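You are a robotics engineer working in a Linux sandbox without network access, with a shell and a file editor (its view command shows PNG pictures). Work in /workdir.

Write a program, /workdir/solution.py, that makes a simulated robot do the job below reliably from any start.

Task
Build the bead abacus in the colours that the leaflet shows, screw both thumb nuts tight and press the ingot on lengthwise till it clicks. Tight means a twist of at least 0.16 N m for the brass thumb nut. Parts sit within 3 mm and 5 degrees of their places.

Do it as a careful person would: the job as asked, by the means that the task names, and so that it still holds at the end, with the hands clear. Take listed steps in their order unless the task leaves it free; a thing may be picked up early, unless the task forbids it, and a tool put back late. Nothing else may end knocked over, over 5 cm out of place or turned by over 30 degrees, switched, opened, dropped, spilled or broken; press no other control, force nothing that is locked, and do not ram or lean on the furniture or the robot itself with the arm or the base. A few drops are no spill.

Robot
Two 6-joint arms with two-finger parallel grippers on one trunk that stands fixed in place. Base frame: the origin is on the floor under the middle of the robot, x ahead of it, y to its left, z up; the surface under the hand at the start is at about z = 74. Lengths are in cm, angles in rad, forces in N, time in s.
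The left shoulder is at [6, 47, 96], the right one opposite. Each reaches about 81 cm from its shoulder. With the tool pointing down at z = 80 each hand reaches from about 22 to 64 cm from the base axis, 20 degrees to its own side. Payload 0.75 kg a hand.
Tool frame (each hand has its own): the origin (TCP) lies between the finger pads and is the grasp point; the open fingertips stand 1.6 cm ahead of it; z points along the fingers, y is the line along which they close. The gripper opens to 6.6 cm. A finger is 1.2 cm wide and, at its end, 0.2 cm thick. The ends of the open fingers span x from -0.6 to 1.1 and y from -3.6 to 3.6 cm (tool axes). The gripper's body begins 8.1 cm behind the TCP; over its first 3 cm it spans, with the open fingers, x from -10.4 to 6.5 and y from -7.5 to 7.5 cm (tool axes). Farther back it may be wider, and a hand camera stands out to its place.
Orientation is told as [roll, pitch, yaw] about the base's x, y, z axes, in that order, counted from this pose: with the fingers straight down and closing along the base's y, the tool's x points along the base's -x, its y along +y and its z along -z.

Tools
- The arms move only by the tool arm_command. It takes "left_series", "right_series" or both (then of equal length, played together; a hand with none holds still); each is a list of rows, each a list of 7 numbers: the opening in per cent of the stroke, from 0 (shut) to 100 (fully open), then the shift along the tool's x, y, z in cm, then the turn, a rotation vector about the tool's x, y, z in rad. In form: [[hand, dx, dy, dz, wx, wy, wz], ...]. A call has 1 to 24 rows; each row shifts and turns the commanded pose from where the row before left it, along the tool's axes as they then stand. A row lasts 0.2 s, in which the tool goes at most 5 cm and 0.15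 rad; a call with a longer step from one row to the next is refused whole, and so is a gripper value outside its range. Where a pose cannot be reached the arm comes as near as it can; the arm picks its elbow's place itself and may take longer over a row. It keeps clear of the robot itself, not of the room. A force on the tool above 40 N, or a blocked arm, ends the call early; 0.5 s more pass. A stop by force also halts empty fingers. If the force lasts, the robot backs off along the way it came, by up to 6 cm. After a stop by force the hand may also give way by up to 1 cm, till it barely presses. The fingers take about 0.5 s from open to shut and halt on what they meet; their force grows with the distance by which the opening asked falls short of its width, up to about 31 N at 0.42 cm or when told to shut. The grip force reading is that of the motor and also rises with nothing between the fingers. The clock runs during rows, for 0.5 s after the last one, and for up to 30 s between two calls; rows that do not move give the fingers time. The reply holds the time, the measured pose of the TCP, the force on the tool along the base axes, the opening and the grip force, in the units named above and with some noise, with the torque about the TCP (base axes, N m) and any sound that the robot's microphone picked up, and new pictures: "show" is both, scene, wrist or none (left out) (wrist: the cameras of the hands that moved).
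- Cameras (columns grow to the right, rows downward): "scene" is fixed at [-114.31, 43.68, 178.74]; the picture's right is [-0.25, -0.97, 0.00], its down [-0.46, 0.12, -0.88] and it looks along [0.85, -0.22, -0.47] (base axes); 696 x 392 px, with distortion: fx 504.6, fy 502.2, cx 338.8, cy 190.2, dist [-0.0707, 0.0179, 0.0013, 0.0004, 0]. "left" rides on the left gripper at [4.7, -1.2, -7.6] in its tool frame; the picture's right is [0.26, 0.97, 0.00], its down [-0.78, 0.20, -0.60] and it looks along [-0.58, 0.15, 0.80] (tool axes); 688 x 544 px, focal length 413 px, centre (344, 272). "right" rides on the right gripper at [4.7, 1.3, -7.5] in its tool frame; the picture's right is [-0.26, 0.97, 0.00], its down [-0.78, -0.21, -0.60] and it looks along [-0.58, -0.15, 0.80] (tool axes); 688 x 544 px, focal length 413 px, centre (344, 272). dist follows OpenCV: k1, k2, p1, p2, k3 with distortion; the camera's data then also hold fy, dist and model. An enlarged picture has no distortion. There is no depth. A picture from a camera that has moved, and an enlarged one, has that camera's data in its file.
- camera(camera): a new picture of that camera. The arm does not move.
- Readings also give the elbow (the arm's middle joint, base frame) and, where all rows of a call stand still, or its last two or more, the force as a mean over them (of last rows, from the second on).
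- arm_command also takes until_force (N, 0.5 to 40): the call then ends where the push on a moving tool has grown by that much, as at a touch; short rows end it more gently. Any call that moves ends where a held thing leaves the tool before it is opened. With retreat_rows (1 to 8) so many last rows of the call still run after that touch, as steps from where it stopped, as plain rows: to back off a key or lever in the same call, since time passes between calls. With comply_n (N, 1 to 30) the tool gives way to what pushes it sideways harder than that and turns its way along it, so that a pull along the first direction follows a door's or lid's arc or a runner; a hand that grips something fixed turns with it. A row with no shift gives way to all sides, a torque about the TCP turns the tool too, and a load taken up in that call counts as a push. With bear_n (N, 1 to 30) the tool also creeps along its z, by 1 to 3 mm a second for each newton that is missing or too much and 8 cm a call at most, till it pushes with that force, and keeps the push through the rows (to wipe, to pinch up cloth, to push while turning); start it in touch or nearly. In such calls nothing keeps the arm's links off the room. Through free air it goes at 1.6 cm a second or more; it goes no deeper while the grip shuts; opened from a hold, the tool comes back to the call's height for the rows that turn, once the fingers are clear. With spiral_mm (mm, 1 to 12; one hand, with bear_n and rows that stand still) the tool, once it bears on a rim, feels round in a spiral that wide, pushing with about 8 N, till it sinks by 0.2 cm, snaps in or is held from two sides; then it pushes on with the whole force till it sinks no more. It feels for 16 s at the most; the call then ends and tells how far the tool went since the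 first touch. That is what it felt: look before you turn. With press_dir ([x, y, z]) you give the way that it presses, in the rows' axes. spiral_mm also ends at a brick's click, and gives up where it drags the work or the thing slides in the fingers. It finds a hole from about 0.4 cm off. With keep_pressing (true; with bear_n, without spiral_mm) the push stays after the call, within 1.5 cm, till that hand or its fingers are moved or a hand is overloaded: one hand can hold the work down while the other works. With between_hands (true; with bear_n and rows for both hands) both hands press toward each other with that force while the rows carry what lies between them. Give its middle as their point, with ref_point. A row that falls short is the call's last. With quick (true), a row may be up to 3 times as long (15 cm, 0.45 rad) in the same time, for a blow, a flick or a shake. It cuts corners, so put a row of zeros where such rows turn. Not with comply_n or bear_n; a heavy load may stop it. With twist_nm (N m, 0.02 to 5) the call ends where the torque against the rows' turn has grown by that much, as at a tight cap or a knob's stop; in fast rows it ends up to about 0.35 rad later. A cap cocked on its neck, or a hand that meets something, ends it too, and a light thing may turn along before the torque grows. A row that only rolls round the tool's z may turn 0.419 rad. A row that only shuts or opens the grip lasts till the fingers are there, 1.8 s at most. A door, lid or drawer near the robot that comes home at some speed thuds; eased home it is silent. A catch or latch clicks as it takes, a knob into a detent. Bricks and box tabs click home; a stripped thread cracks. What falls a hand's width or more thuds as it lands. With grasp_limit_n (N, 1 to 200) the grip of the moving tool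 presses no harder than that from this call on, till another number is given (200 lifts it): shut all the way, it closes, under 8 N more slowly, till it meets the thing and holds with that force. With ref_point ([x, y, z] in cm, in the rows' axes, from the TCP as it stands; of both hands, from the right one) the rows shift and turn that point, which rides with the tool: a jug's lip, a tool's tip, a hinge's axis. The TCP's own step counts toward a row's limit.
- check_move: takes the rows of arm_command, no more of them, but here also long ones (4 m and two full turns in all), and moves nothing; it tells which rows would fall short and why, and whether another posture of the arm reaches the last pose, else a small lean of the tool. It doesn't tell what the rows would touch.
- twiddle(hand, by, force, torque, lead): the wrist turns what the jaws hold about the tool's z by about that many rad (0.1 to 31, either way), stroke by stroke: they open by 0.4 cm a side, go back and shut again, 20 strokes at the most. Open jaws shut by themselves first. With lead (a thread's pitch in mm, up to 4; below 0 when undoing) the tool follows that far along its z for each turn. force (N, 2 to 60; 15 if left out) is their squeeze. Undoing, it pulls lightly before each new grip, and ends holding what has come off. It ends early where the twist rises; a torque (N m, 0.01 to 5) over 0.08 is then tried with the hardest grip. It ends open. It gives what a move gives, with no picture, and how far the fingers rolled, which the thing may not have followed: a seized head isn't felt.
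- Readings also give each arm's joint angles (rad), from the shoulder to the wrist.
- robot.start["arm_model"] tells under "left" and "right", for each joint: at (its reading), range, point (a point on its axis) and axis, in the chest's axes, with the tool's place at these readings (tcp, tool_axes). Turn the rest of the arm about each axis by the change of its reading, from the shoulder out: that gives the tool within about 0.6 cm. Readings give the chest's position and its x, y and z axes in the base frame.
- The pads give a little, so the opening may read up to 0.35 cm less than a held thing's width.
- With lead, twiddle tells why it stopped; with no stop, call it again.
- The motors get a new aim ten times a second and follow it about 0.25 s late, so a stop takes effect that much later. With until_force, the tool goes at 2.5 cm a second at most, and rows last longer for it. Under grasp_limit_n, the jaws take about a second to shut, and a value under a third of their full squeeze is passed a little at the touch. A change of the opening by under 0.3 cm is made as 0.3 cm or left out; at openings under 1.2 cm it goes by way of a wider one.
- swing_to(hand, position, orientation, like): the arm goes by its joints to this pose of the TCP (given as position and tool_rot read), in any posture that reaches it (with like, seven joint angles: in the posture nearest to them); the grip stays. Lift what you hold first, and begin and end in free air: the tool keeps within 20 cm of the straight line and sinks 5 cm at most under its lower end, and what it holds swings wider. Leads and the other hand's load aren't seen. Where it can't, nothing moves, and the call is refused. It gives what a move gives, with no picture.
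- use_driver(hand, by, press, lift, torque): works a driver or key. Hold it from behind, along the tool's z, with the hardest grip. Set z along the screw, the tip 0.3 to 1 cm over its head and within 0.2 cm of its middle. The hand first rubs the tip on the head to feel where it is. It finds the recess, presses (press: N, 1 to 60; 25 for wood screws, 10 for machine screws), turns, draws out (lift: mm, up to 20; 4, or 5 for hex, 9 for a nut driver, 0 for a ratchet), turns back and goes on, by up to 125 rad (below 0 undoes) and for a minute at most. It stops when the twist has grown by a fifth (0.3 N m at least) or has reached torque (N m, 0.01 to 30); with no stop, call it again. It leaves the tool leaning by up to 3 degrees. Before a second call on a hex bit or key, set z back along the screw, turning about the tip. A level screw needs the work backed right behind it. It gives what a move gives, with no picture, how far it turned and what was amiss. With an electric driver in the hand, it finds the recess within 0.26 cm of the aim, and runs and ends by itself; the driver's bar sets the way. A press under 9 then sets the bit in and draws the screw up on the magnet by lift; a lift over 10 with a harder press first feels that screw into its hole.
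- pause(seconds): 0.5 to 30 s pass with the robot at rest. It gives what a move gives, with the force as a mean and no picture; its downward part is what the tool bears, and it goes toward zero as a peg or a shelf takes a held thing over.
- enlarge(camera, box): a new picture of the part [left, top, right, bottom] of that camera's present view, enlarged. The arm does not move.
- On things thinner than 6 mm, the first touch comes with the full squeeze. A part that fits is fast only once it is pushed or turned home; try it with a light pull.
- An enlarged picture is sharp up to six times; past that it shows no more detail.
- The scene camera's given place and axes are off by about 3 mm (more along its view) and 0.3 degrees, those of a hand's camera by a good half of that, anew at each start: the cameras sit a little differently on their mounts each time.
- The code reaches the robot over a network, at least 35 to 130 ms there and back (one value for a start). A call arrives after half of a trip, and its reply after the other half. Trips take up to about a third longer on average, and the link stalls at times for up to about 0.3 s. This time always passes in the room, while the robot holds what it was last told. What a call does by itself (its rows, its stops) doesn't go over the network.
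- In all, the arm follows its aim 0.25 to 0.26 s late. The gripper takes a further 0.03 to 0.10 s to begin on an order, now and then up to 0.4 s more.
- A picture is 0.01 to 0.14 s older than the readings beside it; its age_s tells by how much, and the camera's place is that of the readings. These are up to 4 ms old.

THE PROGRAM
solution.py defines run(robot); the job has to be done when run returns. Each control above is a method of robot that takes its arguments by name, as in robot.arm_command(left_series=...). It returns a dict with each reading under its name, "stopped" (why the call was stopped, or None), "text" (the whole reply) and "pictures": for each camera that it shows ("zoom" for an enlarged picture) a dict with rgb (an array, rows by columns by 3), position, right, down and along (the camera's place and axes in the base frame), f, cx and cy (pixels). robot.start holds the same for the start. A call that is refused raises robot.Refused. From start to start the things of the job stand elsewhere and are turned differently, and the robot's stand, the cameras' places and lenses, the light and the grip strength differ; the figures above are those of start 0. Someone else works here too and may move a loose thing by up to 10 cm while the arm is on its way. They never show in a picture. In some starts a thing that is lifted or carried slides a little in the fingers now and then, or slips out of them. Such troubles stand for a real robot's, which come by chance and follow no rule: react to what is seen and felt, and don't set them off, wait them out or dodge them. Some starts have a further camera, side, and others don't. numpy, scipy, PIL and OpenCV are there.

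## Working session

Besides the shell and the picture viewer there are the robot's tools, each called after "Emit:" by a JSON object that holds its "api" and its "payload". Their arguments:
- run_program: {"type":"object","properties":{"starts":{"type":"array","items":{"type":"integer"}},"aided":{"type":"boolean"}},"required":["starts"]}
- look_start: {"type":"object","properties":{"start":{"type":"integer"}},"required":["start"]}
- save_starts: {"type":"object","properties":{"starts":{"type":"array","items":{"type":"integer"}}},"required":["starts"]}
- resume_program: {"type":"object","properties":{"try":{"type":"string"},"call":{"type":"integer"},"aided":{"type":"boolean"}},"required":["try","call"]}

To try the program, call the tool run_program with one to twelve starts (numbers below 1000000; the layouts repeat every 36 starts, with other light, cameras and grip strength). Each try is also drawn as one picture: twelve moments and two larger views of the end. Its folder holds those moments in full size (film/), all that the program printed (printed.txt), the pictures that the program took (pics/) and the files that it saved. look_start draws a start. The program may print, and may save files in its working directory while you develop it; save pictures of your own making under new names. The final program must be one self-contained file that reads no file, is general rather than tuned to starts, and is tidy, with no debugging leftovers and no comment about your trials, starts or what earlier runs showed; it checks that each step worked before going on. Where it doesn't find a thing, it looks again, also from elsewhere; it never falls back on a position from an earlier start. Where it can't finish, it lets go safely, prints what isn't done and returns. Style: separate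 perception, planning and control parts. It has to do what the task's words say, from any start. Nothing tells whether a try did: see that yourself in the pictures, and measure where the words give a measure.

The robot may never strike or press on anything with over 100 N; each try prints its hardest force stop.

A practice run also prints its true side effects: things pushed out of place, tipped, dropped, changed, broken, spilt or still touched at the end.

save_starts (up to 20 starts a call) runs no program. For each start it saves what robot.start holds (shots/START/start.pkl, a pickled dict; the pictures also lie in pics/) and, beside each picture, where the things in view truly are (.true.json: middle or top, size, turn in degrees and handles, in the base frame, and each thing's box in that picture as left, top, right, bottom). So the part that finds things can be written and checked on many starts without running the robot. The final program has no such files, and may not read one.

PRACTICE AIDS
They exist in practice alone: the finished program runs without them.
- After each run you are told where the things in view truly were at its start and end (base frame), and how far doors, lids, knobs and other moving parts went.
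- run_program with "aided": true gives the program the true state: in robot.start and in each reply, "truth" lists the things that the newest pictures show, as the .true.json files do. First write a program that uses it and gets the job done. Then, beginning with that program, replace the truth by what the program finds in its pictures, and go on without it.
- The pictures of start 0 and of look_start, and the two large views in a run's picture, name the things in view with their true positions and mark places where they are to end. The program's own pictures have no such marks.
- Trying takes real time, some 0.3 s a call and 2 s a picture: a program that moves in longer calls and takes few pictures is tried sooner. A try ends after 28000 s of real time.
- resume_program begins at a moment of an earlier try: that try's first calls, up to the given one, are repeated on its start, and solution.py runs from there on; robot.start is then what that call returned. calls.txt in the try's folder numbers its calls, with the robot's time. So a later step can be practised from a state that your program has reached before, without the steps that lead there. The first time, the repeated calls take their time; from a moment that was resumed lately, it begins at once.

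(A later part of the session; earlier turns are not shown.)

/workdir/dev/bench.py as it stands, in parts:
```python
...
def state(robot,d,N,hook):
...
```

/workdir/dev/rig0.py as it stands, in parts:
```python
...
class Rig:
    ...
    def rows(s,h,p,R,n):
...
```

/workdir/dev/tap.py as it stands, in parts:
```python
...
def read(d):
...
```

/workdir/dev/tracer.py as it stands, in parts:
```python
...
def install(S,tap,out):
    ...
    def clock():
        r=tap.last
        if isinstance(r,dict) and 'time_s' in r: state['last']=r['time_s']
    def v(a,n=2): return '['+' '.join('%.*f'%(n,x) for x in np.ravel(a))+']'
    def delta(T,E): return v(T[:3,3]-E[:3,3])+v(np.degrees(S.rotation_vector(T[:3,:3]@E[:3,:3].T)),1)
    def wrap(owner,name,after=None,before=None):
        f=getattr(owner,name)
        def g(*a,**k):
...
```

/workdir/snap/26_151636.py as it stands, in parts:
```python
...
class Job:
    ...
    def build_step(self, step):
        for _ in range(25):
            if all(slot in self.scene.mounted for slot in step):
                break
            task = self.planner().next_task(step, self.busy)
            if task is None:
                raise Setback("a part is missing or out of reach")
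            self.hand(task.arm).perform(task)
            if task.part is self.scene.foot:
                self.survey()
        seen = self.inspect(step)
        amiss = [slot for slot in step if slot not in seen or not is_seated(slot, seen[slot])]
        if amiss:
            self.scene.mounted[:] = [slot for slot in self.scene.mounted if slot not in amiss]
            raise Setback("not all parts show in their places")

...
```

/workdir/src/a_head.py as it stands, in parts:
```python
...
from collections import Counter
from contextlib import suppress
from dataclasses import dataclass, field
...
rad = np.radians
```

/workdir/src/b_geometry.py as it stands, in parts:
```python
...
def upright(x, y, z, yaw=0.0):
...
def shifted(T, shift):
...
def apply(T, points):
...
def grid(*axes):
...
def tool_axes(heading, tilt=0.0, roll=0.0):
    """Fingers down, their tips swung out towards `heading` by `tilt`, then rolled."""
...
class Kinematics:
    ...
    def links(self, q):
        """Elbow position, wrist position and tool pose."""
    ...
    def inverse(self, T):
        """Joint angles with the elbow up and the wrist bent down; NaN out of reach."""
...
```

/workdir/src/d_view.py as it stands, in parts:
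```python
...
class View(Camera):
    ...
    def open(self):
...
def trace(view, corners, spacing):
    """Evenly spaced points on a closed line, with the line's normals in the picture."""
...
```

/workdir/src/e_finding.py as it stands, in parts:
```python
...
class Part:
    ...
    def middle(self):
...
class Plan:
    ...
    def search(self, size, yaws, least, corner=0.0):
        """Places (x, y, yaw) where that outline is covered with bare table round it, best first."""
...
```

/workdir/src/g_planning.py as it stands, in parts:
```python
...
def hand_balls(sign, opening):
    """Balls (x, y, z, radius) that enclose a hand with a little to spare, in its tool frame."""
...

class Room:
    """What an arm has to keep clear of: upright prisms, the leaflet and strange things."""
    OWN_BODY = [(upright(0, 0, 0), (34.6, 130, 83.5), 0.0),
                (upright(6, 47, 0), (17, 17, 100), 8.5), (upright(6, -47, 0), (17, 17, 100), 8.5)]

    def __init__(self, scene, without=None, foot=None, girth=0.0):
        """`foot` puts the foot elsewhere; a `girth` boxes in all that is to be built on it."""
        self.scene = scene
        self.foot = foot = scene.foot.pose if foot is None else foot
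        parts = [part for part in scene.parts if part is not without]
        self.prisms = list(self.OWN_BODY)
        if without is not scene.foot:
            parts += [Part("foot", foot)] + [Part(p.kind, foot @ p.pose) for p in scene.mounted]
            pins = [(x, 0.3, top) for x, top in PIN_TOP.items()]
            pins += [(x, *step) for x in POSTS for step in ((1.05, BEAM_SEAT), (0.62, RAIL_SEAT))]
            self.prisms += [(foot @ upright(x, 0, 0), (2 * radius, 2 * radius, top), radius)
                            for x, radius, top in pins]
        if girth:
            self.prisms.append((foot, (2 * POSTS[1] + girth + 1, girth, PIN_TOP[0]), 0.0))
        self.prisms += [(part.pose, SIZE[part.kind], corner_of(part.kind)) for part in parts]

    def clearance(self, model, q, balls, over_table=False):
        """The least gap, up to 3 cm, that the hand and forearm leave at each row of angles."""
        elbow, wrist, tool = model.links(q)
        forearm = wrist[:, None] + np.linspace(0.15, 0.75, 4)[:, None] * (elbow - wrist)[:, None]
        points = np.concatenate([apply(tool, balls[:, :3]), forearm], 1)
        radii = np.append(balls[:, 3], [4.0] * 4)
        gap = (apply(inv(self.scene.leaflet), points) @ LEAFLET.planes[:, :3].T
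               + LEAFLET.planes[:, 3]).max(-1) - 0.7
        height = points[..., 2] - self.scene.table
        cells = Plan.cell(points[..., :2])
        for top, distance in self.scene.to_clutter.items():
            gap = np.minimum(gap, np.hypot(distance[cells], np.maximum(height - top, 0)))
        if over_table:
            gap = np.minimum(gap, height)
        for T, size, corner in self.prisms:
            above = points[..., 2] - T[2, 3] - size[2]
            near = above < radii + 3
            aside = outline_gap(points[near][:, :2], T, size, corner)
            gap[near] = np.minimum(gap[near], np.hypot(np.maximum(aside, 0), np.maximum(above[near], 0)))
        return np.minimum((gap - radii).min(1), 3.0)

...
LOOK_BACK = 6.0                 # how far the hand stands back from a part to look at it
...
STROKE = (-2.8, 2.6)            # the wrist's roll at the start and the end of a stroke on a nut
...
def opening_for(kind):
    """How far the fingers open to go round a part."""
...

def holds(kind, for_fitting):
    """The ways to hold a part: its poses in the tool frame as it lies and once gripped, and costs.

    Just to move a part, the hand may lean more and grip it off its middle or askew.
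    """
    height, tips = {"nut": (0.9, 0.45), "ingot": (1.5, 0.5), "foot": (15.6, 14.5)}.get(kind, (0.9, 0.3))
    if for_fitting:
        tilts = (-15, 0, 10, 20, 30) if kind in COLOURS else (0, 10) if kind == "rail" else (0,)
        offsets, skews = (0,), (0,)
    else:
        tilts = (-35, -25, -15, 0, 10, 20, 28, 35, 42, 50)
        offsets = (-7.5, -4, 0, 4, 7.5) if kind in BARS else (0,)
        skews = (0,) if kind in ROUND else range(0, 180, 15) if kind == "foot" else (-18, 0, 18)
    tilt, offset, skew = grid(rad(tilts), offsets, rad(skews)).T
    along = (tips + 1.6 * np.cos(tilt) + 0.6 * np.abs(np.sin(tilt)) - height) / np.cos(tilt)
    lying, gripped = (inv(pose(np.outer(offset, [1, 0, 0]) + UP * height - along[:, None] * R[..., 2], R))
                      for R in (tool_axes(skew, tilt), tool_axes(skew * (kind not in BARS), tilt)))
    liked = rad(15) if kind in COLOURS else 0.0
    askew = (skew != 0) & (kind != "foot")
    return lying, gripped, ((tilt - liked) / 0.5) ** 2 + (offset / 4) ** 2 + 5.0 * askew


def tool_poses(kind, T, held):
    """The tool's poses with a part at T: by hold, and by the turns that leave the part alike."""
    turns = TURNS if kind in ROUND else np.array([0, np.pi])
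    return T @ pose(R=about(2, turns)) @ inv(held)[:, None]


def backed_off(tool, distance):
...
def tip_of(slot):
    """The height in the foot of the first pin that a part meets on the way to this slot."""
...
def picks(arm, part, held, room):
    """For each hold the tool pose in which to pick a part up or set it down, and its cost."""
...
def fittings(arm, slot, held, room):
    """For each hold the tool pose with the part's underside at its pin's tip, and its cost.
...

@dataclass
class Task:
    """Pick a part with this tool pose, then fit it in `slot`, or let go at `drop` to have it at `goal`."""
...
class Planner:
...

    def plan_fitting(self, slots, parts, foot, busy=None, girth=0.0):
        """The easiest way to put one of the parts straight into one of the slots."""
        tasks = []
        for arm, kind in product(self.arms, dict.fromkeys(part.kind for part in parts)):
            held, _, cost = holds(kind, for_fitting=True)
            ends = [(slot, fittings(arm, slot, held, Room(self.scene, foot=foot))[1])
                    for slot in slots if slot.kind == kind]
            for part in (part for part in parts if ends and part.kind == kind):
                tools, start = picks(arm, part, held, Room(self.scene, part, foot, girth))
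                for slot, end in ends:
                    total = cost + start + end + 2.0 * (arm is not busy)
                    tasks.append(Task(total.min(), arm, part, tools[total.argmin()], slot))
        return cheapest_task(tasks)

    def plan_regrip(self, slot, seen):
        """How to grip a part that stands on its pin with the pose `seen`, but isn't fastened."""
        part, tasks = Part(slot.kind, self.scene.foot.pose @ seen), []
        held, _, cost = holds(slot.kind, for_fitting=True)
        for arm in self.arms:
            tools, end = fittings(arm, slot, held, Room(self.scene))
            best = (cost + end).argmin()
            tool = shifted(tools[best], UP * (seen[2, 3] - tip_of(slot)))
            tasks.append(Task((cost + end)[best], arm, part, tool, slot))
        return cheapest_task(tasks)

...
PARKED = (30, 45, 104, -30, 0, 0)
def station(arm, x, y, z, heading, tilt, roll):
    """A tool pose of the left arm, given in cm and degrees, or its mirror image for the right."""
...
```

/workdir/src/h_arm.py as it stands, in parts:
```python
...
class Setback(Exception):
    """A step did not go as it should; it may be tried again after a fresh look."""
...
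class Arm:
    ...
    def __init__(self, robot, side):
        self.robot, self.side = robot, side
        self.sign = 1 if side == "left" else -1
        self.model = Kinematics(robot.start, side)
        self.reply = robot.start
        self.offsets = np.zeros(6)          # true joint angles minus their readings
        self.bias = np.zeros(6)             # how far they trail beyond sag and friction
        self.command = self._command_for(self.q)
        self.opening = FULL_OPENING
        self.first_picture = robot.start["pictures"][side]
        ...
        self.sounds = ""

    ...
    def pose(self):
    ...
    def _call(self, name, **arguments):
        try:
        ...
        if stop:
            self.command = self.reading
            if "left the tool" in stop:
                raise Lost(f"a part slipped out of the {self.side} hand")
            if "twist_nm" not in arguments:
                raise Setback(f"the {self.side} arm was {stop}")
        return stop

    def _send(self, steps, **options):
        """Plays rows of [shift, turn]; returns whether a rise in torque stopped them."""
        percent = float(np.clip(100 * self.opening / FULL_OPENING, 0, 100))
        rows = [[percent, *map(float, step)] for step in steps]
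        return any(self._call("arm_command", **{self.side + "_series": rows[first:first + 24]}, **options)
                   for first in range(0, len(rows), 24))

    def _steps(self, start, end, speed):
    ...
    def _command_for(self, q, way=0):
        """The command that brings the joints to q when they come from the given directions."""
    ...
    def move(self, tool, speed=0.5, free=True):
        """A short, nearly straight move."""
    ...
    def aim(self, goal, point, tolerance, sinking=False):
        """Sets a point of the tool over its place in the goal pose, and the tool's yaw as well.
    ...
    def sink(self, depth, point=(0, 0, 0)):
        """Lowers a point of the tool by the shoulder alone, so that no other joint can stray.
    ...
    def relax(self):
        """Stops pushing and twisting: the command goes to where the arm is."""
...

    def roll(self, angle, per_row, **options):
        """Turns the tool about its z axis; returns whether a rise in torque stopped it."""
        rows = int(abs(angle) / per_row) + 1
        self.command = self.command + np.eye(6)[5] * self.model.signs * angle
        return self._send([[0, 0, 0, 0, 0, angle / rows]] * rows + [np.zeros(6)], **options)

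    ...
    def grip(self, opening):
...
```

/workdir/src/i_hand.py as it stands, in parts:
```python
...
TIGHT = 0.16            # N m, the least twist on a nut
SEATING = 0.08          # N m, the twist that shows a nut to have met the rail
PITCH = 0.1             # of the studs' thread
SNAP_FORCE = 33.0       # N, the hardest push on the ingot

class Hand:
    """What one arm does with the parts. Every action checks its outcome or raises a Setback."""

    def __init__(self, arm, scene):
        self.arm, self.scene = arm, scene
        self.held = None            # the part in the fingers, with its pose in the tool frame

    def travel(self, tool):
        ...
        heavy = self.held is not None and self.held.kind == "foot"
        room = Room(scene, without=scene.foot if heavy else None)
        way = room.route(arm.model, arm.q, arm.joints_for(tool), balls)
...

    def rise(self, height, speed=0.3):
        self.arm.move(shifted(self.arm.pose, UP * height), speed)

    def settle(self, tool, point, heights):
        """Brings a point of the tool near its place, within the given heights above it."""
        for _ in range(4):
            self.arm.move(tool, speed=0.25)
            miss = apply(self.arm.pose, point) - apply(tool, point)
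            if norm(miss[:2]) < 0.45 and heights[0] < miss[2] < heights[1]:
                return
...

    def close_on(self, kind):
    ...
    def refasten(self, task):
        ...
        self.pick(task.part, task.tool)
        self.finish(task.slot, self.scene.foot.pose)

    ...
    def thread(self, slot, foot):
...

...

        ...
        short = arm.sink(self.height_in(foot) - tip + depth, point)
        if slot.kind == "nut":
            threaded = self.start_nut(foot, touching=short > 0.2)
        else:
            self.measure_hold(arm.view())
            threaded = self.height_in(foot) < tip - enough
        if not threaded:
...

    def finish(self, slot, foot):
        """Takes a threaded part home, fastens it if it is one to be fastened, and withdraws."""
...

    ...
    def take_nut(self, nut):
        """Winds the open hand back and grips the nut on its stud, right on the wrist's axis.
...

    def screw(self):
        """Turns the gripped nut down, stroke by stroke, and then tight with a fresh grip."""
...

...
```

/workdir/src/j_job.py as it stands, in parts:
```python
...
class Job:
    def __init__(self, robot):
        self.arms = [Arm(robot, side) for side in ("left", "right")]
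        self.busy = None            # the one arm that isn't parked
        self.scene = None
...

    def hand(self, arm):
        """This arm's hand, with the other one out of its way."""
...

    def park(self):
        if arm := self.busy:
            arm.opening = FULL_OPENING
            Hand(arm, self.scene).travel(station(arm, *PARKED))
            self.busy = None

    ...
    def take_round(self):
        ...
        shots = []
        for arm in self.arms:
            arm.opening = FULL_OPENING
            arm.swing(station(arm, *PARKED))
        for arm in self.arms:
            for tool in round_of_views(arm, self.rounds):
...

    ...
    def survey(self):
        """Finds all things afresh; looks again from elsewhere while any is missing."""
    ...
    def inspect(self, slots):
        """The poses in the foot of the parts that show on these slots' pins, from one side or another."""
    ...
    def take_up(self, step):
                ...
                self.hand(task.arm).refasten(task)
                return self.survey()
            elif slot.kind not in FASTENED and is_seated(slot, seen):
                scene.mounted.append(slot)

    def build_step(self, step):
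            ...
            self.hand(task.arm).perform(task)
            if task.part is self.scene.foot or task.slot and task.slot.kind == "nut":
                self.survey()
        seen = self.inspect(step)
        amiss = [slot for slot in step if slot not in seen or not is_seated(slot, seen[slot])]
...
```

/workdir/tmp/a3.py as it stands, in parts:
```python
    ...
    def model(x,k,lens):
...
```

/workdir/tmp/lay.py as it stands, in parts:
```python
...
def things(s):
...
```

```bash
cd /workdir && python3 - <<'E'
import re
for s in (2,4,6,9,11,12):
    tot=None; out=[]
    for l in open(f'runs/021_start{s}/trace.txt'):
        if 'CAUGHT' in l: tot=0; at=None
        m=re.search(r'roll (\S+) at (\S+) tw (\S+) F (\S+) w (\S+)',l)
        if m and tot is not None:
            a,now,tw,F,w=map(float,m.groups())
            if w<2.6: tot+=a if 'STOP' not in l else now-at
            at=now
            if 'STOP' in l: out.append(round(tot,1)); tot=None
    print(s,out)
E
python3 - <<'E'
def sub(f,a,b,cnt=1):
    s=open(f).read(); assert s.count(a)>=1,(f,a); open(f,'w').write(s.replace(a,b,cnt))
P='/workdir/src/g_planning.py'
sub(P,'''class Room:
    """What an arm has to keep clear of: upright prisms, the leaflet and strange things."""
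''','''def forearm_points(elbow, wrist):
    return wrist[..., None, :] + np.linspace(0.15, 0.75, 4)[:, None] * (elbow - wrist)[..., None, :]


def swept_rings(model, q):
    """The room, with some to spare, of an arm whose upright hand turns: (centre, reach, radius)."""
    elbow, wrist, tool = model.links(q)
    rings = {(z, round(np.hypot(x, y), 1), radius) for x, y, z, radius in hand_balls(1, 4.0)}
    return ([(tool[:3, 3] - z * UP, reach, radius + 1.5) for z, reach, radius in rings]
            + [(point, 0.0, 5.5) for point in forearm_points(elbow, wrist)])


class Room:
    """What an arm has to keep clear of: upright prisms, rings, the leaflet and strange things."""
''')
sub(P,'''    def __init__(self, scene, without=None, foot=None, girth=0.0):
        """`foot` puts the foot elsewhere; a `girth` boxes in all that is to be built on it."""
        self.scene = scene
''','''    def __init__(self, scene, without=None, foot=None, girth=0.0, rings=()):
        """`foot` puts the foot elsewhere; a `girth` boxes in all that is to be built on it."""
        self.scene, self.rings = scene, rings
''')
sub(P,'''        forearm = wrist[:, None] + np.linspace(0.15, 0.75, 4)[:, None] * (elbow - wrist)[:, None]
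        points = np.concatenate([apply(tool, balls[:, :3]), forearm], 1)
''','''        points = np.concatenate([apply(tool, balls[:, :3]), forearm_points(elbow, wrist)], 1)
''')
sub(P,'''        for T, size, corner in self.prisms:
''','''        for centre, reach, radius in self.rings:
            aside = np.maximum(norm(points[..., :2] - centre[:2], axis=-1) - reach, 0)
            gap = np.minimum(gap, np.hypot(aside, points[..., 2] - centre[2]) - radius)
        for T, size, corner in self.prisms:
''')
s=open(P).read(); a=s.index('def holds('); b=s.index('def tool_poses')
s=s[:a]+'''def grasps(kind, tilts, offsets=(0,), skews=(0,)):
    """Ways to hold a part: its poses in the tool frame as it lies and once gripped, and costs."""
    height, tips = {"nut": (0.9, 0.45), "ingot": (1.5, 0.5), "foot": (15.6, 14.5)}.get(kind, (0.9, 0.3))
    tilt, offset, skew = grid(rad(tilts), offsets, rad(skews)).T
    along = (tips + 1.6 * np.cos(tilt) + 0.6 * np.abs(np.sin(tilt)) - height) / np.cos(tilt)
    lying, gripped = (inv(pose(np.outer(offset, [1, 0, 0]) + UP * height - along[:, None] * R[..., 2], R))
                      for R in (tool_axes(skew, tilt), tool_axes(skew * (kind not in BARS), tilt)))
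    liked = rad(15) if kind in COLOURS else 0.0
    askew = (skew != 0) & (kind != "foot")
    return lying, gripped, ((tilt - liked) / 0.5) ** 2 + (offset / 4) ** 2 + 5.0 * askew


def holds(kind, for_fitting):
    """The grasps for a job. Just to move a part, the hand may lean more and grip it off its middle."""
    if for_fitting:
        return grasps(kind, (-15, 0, 10, 20, 30) if kind in COLOURS else (0, 10) if kind == "rail" else (0,))
    return grasps(kind, (-35, -25, -15, 0, 10, 20, 28, 35, 42, 50),
                  (-7.5, -4, 0, 4, 7.5) if kind in BARS else (0,),
                  (0,) if kind in ROUND else range(0, 180, 15) if kind == "foot" else (-18, 0, 18))


'''+s[b:]
open(P,'w').write(s)
sub(P,'''@dataclass
class Task:''','''def steadying(arm, room):
    """The tool pose in which to hold the rail's end, clear of the other hand's rings, and its cost."""
    held = grasps("rail", (-40, -33, -26, -19, 19, 26, 33, 40), (-8.5, 8.5))[0]
    tools, cost = picks(arm, Part("rail", room.foot @ upright(0, 0, RAIL_SEAT)), held, room)
    return tools[cost.argmin()], cost.min()


@dataclass
class Task:''')
sub(P,'''    def plan_fitting(self, slots''','''    def fittings(self, arm, slot, foot):
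        """An arm's tool poses and costs for a slot; for a nut, the other has to steady the abacus."""
        held, _, cost = holds(slot.kind, for_fitting=True)
        tools, end = fittings(arm, slot, held, Room(self.scene, foot=foot))
        if slot.kind == "nut" and end[0] < np.inf:
            rings = swept_rings(arm.model, arm.model.inverse(shifted(tools[0], -0.5 * UP)))
            end += steadying(arm.partner, Room(self.scene, foot=foot, rings=rings))[1]
        return tools, cost + end

    def plan_fitting(self, slots''')
sub(P,'''            held, _, cost = holds(kind, for_fitting=True)
            ends = [(slot, fittings(arm, slot, held, Room(self.scene, foot=foot))[1])
                    for slot in slots if slot.kind == kind]
''','''            held = holds(kind, for_fitting=True)[0]
            ends = [(slot, self.fittings(arm, slot, foot)[1]) for slot in slots if slot.kind == kind]
''')
sub(P,'total = cost + start + end + 2.0','total = start + end + 2.0')
sub(P,'''        held, _, cost = holds(slot.kind, for_fitting=True)
        for arm in self.arms:
            tools, end = fittings(arm, slot, held, Room(self.scene))
            best = (cost + end).argmin()
            tool = shifted(tools[best], UP * (seen[2, 3] - tip_of(slot)))
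            tasks.append(Task((cost + end)[best], arm, part, tool, slot))
''','''        for arm in self.arms:
            (tool,), (cost,) = self.fittings(arm, slot, self.scene.foot.pose)
            tasks.append(Task(cost, arm, part, shifted(tool, UP * (seen[2, 3] - tip_of(slot))), slot))
''')
sub(P,'''        held, _, cost = holds(slot.kind, for_fitting=True)
        costs = {arm: cost + fittings(arm, slot, held, Room(self.scene, foot=foot))[1]
                 for arm in self.arms}
''','''        costs = {arm: self.fittings(arm, slot, foot)[1] for arm in self.arms}
''')
A='/workdir/src/h_arm.py'
sub(A,'''        self.robot, self.side = robot, side
''','''        self.robot, self.side, self.partner = robot, side, None
''')
sub(A,'''            self.command = self.reading
''','''            self.command = self._command_for(self.q)
''')
sub(A,'''            if "twist_nm" not in arguments:
                raise Setback(f"the {self.side} arm was {stop}")
        return stop
''','''            raise Setback(f"the {self.side} arm was {stop}")
''')
sub(A,'''    def _send(self, steps, **options):
        """Plays rows of [shift, turn]; returns whether a rise in torque stopped them."""
''','''    def _send(self, steps):
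        """Plays rows of [shift, turn]."""
''')
sub(A,'''        return any(self._call("arm_command", **{self.side + "_series": rows[first:first + 24]}, **options)
                   for first in range(0, len(rows), 24))
''','''        for first in range(0, len(rows), 24):
            self._call("arm_command", **{self.side + "_series": rows[first:first + 24]})
''')
sub(A,'''    def roll(self, angle, per_row, **options):
        """Turns the tool about its z axis; returns whether a rise in torque stopped it."""
''','''    def roll(self, angle, per_row):
        """Turns the tool about its z axis."""
''')
sub(A,'''        return self._send([[0, 0, 0, 0, 0, angle / rows]] * rows + [np.zeros(6)], **options)''','''        self._send([[0, 0, 0, 0, 0, angle / rows]] * rows + [np.zeros(6)])''')
J='/workdir/src/j_job.py'
sub(J,'''        self.busy = None            # the one''','''        self.arms[0].partner, self.arms[1].partner = self.arms[::-1]
        self.busy = None            # the one''')
sub(J,'''            if task.part is self.scene.foot or task.slot and task.slot.kind == "nut":
                self.survey()
''','''            if task.part is self.scene.foot:
                self.survey()
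            elif task.slot and task.slot.kind == "nut":
                self.inspect([task.slot])
''')
sub(J,'''                return self.survey()
''','''                self.inspect([slot])
''')
sub(J,'''            arm.opening = FULL_OPENING
            Hand(arm, self.scene).travel(station(arm, *PARKED))
''','''            Hand(arm, self.scene).park()
''')
H='/workdir/src/i_hand.py'
sub(H,'''    def __init__(self, arm, scene):
        self.arm, self.scene = arm, scene
''','''    def __init__(self, arm, scene, rings=()):
        self.arm, self.scene = arm, scene
        self.rings = rings          # the room that the other arm takes, if it isn't parked
''')
sub(H,'without=scene.foot if heavy else None)','without=scene.foot if heavy else None, rings=self.rings)')
sub(H,'''    def rise(self''','''    def park(self):
        self.arm.opening = FULL_OPENING
        self.travel(station(self.arm, *PARKED))

    def rise(self''')
sub(H,'''        if slot.kind == "nut":
            self.screw()
''','''        if slot.kind == "nut":
            nut, self.held = upright(*(arm.pose @ self.held.pose)[:3, 3]), None
            with Hand(arm.partner, self.scene, swept_rings(arm.model, arm.q)).steadying():
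                self.screw(nut, free_turn=FREE_TURN * fresh)
''')
sub(H,'def finish(self, slot, foot):','def finish(self, slot, foot, fresh=True):')
sub(H,'self.finish(task.slot, self.scene.foot.pose)','self.finish(task.slot, self.scene.foot.pose, fresh=False)')
sub(H,'''        for _ in range(4):
            if arm.pose[2, 3] < height + 0.35:
                arm.sink(-0.6)
''','''        for pull in (0.7, 1.0, 1.3, 1.6):
            if arm.pose[2, 3] < height + 0.3:
                arm.sink(-pull)
''')
s=open(H).read(); a=s.index('    def screw(self)')
s=s[:a]+'''    @contextmanager
    def steadying(self):
        """Holds the rail's free end, so that the abacus can't turn along with the other hand."""
        arm = self.arm
        tool, cost = steadying(arm, Room(self.scene, rings=self.rings))
        if cost == np.inf:
            raise Setback("the other hand can't get at the abacus")
        arm.opening = opening_for("rail") + 0.8
        self.travel(backed_off(tool, LOOK_BACK))
        try:
            arm.move(backed_off(tool, 2.2))
            self.settle(tool, (0, 0, 1), heights=(-0.3, 0.25))
            arm.aim(tool, (0, 0, 1), tolerance=(0.2, 0.04))
            self.close_on("rail")
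            arm.relax()
            yield
        finally:
            arm.grip(opening_for("rail") + 0.8)
            arm.move(backed_off(tool, LOOK_BACK), speed=0.3)
            self.park()

    def screw(self, nut, free_turn):
        """Turns the gripped nut down, stroke by stroke, till it is tight.

        It is known to turn freely for `free_turn`. From there on the twist is read at short steps,
        since fingers that slip on a tight nut soon roll off it.
        """
        arm, margin = self.arm, 0.055
        for _ in range(14):
            start, torque = arm.rolled, 0.0
            with suppress(Lost):
                while torque < SEATING and (room := STROKE[1] - arm.rolled) > 0.1:
                    turn = min(max(free_turn, 0.45), room, 3.0)
                    arm.roll(turn, per_row=0.25)
                    torque, free_turn = arm.torque, free_turn - turn
                if torque >= SEATING:
                    free_turn, torque = 0.0, self.tighten()
            turned = arm.rolled - start
            arm.relax()
            arm.grip(opening_for("nut"))
            if torque > TIGHT + margin:
                return
            margin *= 0.7 if torque > TIGHT else 1.0
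            nut = self.take_nut(shifted(nut, -UP * PITCH * turned / (2 * np.pi)))
        raise Setback("the nut doesn't come tight")

    def tighten(self):
        """A few slow turns, till the twist is well over the least. Returns how high it got."""
        arm, torques = self.arm, [self.arm.torque]
        for _ in range(3):
            if max(torques) < TIGHT + 0.1 and arm.rolled < STROKE[1] + 0.1:
                arm.roll(0.2, per_row=0.07)
                torques.append(arm.torque)
        return max(torques)
'''
open(H,'w').write(s)
sub(H,'''SNAP_FORCE''','''FREE_TURN = 22.0        # how far a nut surely turns before it meets the rail
SNAP_FORCE''')
sub('/workdir/src/a_head.py','import suppress','import contextmanager, suppress')
T='/workdir/dev/tracer.py'
sub(T,"        if isinstance(r,dict) and 'time_s' in r: state['last']=r['time_s']","""        if isinstance(r,dict) and 'time_s' in r:
            state['last']=r['time_s']
            if r is not state.get('r') and any(w in r['text'] for w in ('short','could not','near as','itself')): print('%4d %6.1f NOTE'%(tap.n,r['time_s']),r['text'][:200].replace('\\n',' / '),file=out)
            state['r']=r""")
E
cat tmp/plan1.py
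```

```text
2 [37.5, 2.0]
4 [37.4, 37.1]
6 [37.4]
9 [37.3, 37.2]
11 [37.8, 37.0]
12 [37.0, 37.1]
import sys,time; sys.path.insert(0,'/workdir/dev')
from data15 import *; S=load(globals())
C=dict(r='red',g='green',w='white',y='yellow'); rows=[[C[c] for c in r] for r in 'rgr wrw gwg rgr yyy'.split()]
SC=pickle.load(open('tmp/sc15.pkl','rb'))
def simulate(st,arms,sc):
    steps=steps_for(rows); slots=sum(steps,[]); busy=None; log=[]; t0=time.time()
    for n in range(45):
        step=next((step for step in steps if any(s not in sc.mounted for s in step)),None)
        if not step: break
        t1=time.time(); t=Planner(arms,sc,slots).next_task(step,busy)
        if t is None: log.append('STUCK %s'%[s.kind for s in step if s not in sc.mounted]); break
        busy=t.arm; tilt=np.degrees(lean_of(t.tool))
        if t.slot: sc.parts.remove(t.part); sc.mounted.append(t.slot); log.append('%s%s%s'%(t.arm.side[0].upper(),t.part.kind[:2],'/%.0f'%t.cost if t.cost>4.5 else ''))
        else: log.append('[%s %s %s>%s %.0f/%.1f %.0fs]'%(t.arm.side[0].upper(),t.part.kind[:3],t.part.xy.round(),t.goal[:2,3],tilt,t.cost,time.time()-t1)); t.part.pose=t.goal
    print(st,'%.0fs'%(time.time()-t0),' '.join(log).replace('. ',' ').replace('.]',']'),flush=True)
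def scene15(st):
    start=fill(read(f'runs/015_start{st}')[0][2]); arms=[Arm(types.SimpleNamespace(start=start),h) for h in('left','right')]
    sc=Scene.__new__(Scene); sc.__dict__.update(SC[st]); sc.mounted=[]; sc.misses=[]; sc.foot=Part('foot',sc.foot); sc.parts=[Part(*p) for p in sc.parts]; return arms,sc
if __name__=='__main__':
    for st in (STARTS if len(sys.argv)<2 else map(int,sys.argv[1:])): simulate(st,*scene15(st))
```

```bash
cd /workdir && ls && wc -l src/*.py && ls runs | tail -8
```

```text
dev
pics
runs
shots
snap
solution.py
src
start0
tmp
   20 src/a_head.py
  128 src/b_geometry.py
  119 src/c_shapes.py
  178 src/d_view.py
  177 src/e_finding.py
  157 src/f_scene.py
   84 src/f_seen_close.py
  491 src/g_planning.py
  225 src/h_arm.py
  336 src/i_hand.py
  200 src/j_job.py
 2115 total
019_start3
020_start3
021_start11
021_start12
021_start2
021_start4
021_start6
021_start9
```

```bash
cd /workdir && cat tmp/plan1.py && cat dev/build.py && cat dev/tracer.py
```

```text
import sys,time; sys.path.insert(0,'/workdir/dev')
from data15 import *; S=load(globals())
C=dict(r='red',g='green',w='white',y='yellow'); rows=[[C[c] for c in r] for r in 'rgr wrw gwg rgr yyy'.split()]
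SC=pickle.load(open('tmp/sc15.pkl','rb'))
def simulate(st,arms,sc):
    steps=steps_for(rows); slots=sum(steps,[]); busy=None; log=[]; t0=time.time()
    for n in range(45):
        step=next((step for step in steps if any(s not in sc.mounted for s in step)),None)
        if not step: break
        t1=time.time(); t=Planner(arms,sc,slots).next_task(step,busy)
        if t is None: log.append('STUCK %s'%[s.kind for s in step if s not in sc.mounted]); break
        busy=t.arm; tilt=np.degrees(lean_of(t.tool))
        if t.slot: sc.parts.remove(t.part); sc.mounted.append(t.slot); log.append('%s%s%s'%(t.arm.side[0].upper(),t.part.kind[:2],'/%.0f'%t.cost if t.cost>4.5 else ''))
        else: log.append('[%s %s %s>%s %.0f/%.1f %.0fs]'%(t.arm.side[0].upper(),t.part.kind[:3],t.part.xy.round(),t.goal[:2,3],tilt,t.cost,time.time()-t1)); t.part.pose=t.goal
    print(st,'%.0fs'%(time.time()-t0),' '.join(log).replace('. ',' ').replace('.]',']'),flush=True)
def scene15(st):
    start=fill(read(f'runs/015_start{st}')[0][2]); arms=[Arm(types.SimpleNamespace(start=start),h) for h in('left','right')]
    sc=Scene.__new__(Scene); sc.__dict__.update(SC[st]); sc.mounted=[]; sc.misses=[]; sc.foot=Part('foot',sc.foot); sc.parts=[Part(*p) for p in sc.parts]; return arms,sc
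if __name__=='__main__':
    for st in (STARTS if len(sys.argv)<2 else map(int,sys.argv[1:])): simulate(st,*scene15(st))
"""python3 dev/build.py            -> final self-contained solution.py
python3 dev/build.py dev [replay_dir upto]  -> logging stub round a snapshot of the source"""
import sys,glob,time,os
src='\n\n'.join(open(f).read() for f in sorted(glob.glob('/workdir/src/*.py')))
compile(src,'solution.py','exec')
if len(sys.argv)==1: open('/workdir/solution.py','w').write(src); print('final',src.count('\n'),'lines'); sys.exit()
name='/workdir/snap/%s.py'%time.strftime('%d_%H%M%S'); open(name,'w').write(src)
skip=int(os.environ.get('SKIP',0))
args=', %r, %d'%('/workdir/'+sys.argv[2],int(sys.argv[3])) if len(sys.argv)>3 else ''
open('/workdir/solution.py','w').write(f'''import os
os.environ['OMP_NUM_THREADS']=os.environ['OPENBLAS_NUM_THREADS']='1'
import sys; sys.path.insert(0,'/workdir/dev')
from load import load
from tap import Tap
import tracer,traceback
def run(robot):
    S=load(files=[{name!r}]); tap=Tap(robot{args}); out=open('trace.txt','w'); tracer.install(S,tap,out)
    init=S.Job.__init__
    def skipping(j,r): init(j,r); j.steps_done={skip}
    S.Job.__init__=skipping
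    try: S.run(tap)
    except BaseException: traceback.print_exc(file=out); out.flush(); print('CRASH')
''')
print(name)
"""dev only: logs what the program measures and decides"""
import numpy as np,time,traceback
def install(S,tap,out):
    def say(*a): print('%4d %6.1f'%(tap.n,state['t']()),*a,file=out,flush=True)
    def tm():
        return state['last']
    state={'t':tm,'last':0.,'fit':None,'nfit':0}
    def clock():
        r=tap.last
        if isinstance(r,dict) and 'time_s' in r:
            state['last']=r['time_s']
            if r is not state.get('r') and any(w in r['text'] for w in ('short','could not','near as','itself')): print('%4d %6.1f NOTE'%(tap.n,r['time_s']),r['text'][:200].replace('\n',' / '),file=out)
            state['r']=r
    def v(a,n=2): return '['+' '.join('%.*f'%(n,x) for x in np.ravel(a))+']'
    def delta(T,E): return v(T[:3,3]-E[:3,3])+v(np.degrees(S.rotation_vector(T[:3,:3]@E[:3,:3].T)),1)
    def wrap(owner,name,after=None,before=None):
        f=getattr(owner,name)
        def g(*a,**k):
            clock(); c=before(*a,**k) if before else None
            try: r=f(*a,**k)
            except S.Setback as e:
                clock()
                if not getattr(e,'told',0): e.told=1; say('!!!! SETBACK in',name,':',e)
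                raise
            clock()
            if after: after(r,c,*a,**k)
            return r
        setattr(owner,name,g)
    def fitted(r,c,view,shape,expected,*a,**k): state['fit']=r; state['nfit']+=1
    wrap(S,'fit_pose',fitted)
    def sp(r,c,*a,**k): state['fit']=r
    wrap(S,'search_pose',sp)
    def fs(): f=state['fit']; n=state['nfit']; state['nfit']=0; return 'sup %.2f n %d%s'%(f.support,f.count,' x%d'%n if n>1 else '')
    def zero(*a,**k): state['nfit']=0
    def truth(name,T,h):
        r=tap.last; l=[t for t in r.get('truth',[]) if name in t['name']] if isinstance(r,dict) else []
        if not l or T is None: return ''
        c=S.apply(T,[0,0,h/2]); t=min(l,key=lambda t:np.linalg.norm(c-t['centre']))
        return '' if np.linalg.norm(c-t['centre'])>3 else ' -true'+v(c-t['centre'])+(' tilt %d'%t['tilt'] if t['tilt']>1 else '')
    nm=lambda k:'bead' if k in S.COLOURS else k
    wrap(S,'locate_part',lambda r,c,view,scene,part:say('  part',part.kind,fs(),'NONE' if r is None else delta(r,part.pose),truth(nm(part.kind),r,S.SIZE[part.kind][2])),zero)
    wrap(S,'locate_foot',lambda r,c,view,scene,*a,**k:say('  foot',fs(),'NONE' if r is None else delta(r,scene.foot.pose),truth('foot',r,17.4)),zero)
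    wrap(S,'locate_held',lambda r,c,view,tool,part:say('  held',fs(),'NONE' if r is None else v(r[:3,3])+' d'+delta(r,part.pose)+truth(nm(part.kind),tool@r,S.SIZE[part.kind][2])),zero)
    wrap(S,'locate_mounted',lambda r,c,view,scene,foot,slot,**k:say('  mounted',slot.kind,fs(),'NONE' if r is None else delta(r,slot.pose)),zero)
    wrap(S,'locate_nut',lambda r,c,view,e:say('  nut',fs(),'NONE' if r is None else delta(r,e)+' intool'+v((np.linalg.inv(view.blockers[0][1])@r)[:3,3])),zero)
    wrap(S,'came_along',lambda r,c,b,a,*x:say('  CAUGHT' if r else '  MISS loose','rise %.2f'%(a.eye[2]-b.eye[2])))
    wrap(S.Hand,'tighten',lambda r,c,h:say('  TIGHTEN %.2f'%r))
    wrap(S,'read_leaflet',lambda r,c,*a:say('leaflet',[x and ''.join(y[0] for y in x) for x in r]))
    wrap(S.Arm,'aim',lambda r,c,arm,*a,**k:say('  aim off %.2f in %d lean %.1f'%(r,tap.n-c,np.degrees(S.lean_of(arm.pose)))),lambda *a,**k:tap.n)
    wrap(S.Arm,'sink',lambda r,c,arm,d,*a:say('  sink %.2f ->'%d,v(arm.pose[:3,3]-c),'F %.1f'%arm.push),lambda arm,*a:arm.pose[:3,3])
    wrap(S.Arm,'press',lambda r,c,arm,f,over:say('  press F %.1f'%arm.push,v(arm.pose[:2,3]-over),'z %.2f'%arm.pose[2,3],arm.sounds[-20:]))
    wrap(S.Arm,'roll',lambda r,c,arm,angle,**k:say('  roll %.3f at %.3f tw %.2f F %.1f w %.2f'%(angle,arm.rolled,arm.twist,arm.push,arm.width),v(arm.pose[:3,3]),'STOP '+tap.last['stopped'][:90] if r else ''))
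    wrap(S.Arm,'grip',lambda r,c,arm,o:o==0 and say('  grip w %.2f'%arm.width))
    wrap(S.Hand,'settle',lambda r,c,h,tool,point,**k:say('  settle in %d'%(tap.n-c),v(S.apply(h.arm.pose,point)-S.apply(tool,point))),lambda *a,**k:tap.n)
    wrap(S.Hand,'travel',lambda r,c,h,tool:say('  travel',v(tool[:3,3],0),'err',v(h.arm.pose[:3,3]-tool[:3,3],1),'%.1fs'%(state['last']-c)),lambda *a:state['last'])
    wrap(S.Hand,'perform',None,lambda h,t:say('TASK',h.arm.side,t.part.kind,v(t.part.xy,1),'tilt %.0f'%np.degrees(S.lean_of(t.tool)),'cost %.1f'%t.cost,'slot '+v(t.slot.pose[[0,2],3],1) if t.slot else 'to '+v(t.goal[:2,3],0)))
    wrap(S.Hand,'thread',lambda r,c,h,slot,foot:say('  thread','MISS' if r is None else 'depth %.2f'%(S.tip_of(slot)-h.height_in(r))))
    for n in ('refasten','pick','set_down','fit','finish','slide_down','snap','screw','take_nut'):
        if hasattr(S.Hand,n): wrap(S.Hand,n)
    wrap(S.Job,'survey',lambda r,c,j:say('SURVEY rounds',j.rounds,'foot',v(j.scene.foot.xy,1),'%.0f'%np.degrees(S.yaw_of(j.scene.foot.pose)),dict(S.Counter(p.kind for p in j.scene.parts)),'mounted',len(j.scene.mounted)))
    wrap(S.Job,'inspect',lambda r,c,j,slots:say('SEEN',len(r),'of',len(slots),'seated',sum(S.is_seated(*i) for i in r.items())))
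    wrap(S.Job,'calibrate',lambda r,c,j,shots:say('CAL',j.calibrated,*[v(np.degrees(a.offsets),1)+v((np.linalg.inv(a.told_mount)@a.mount)[:3,3]) for a in j.arms]))
    wrap(S.Job,'attempt')
    return say
```

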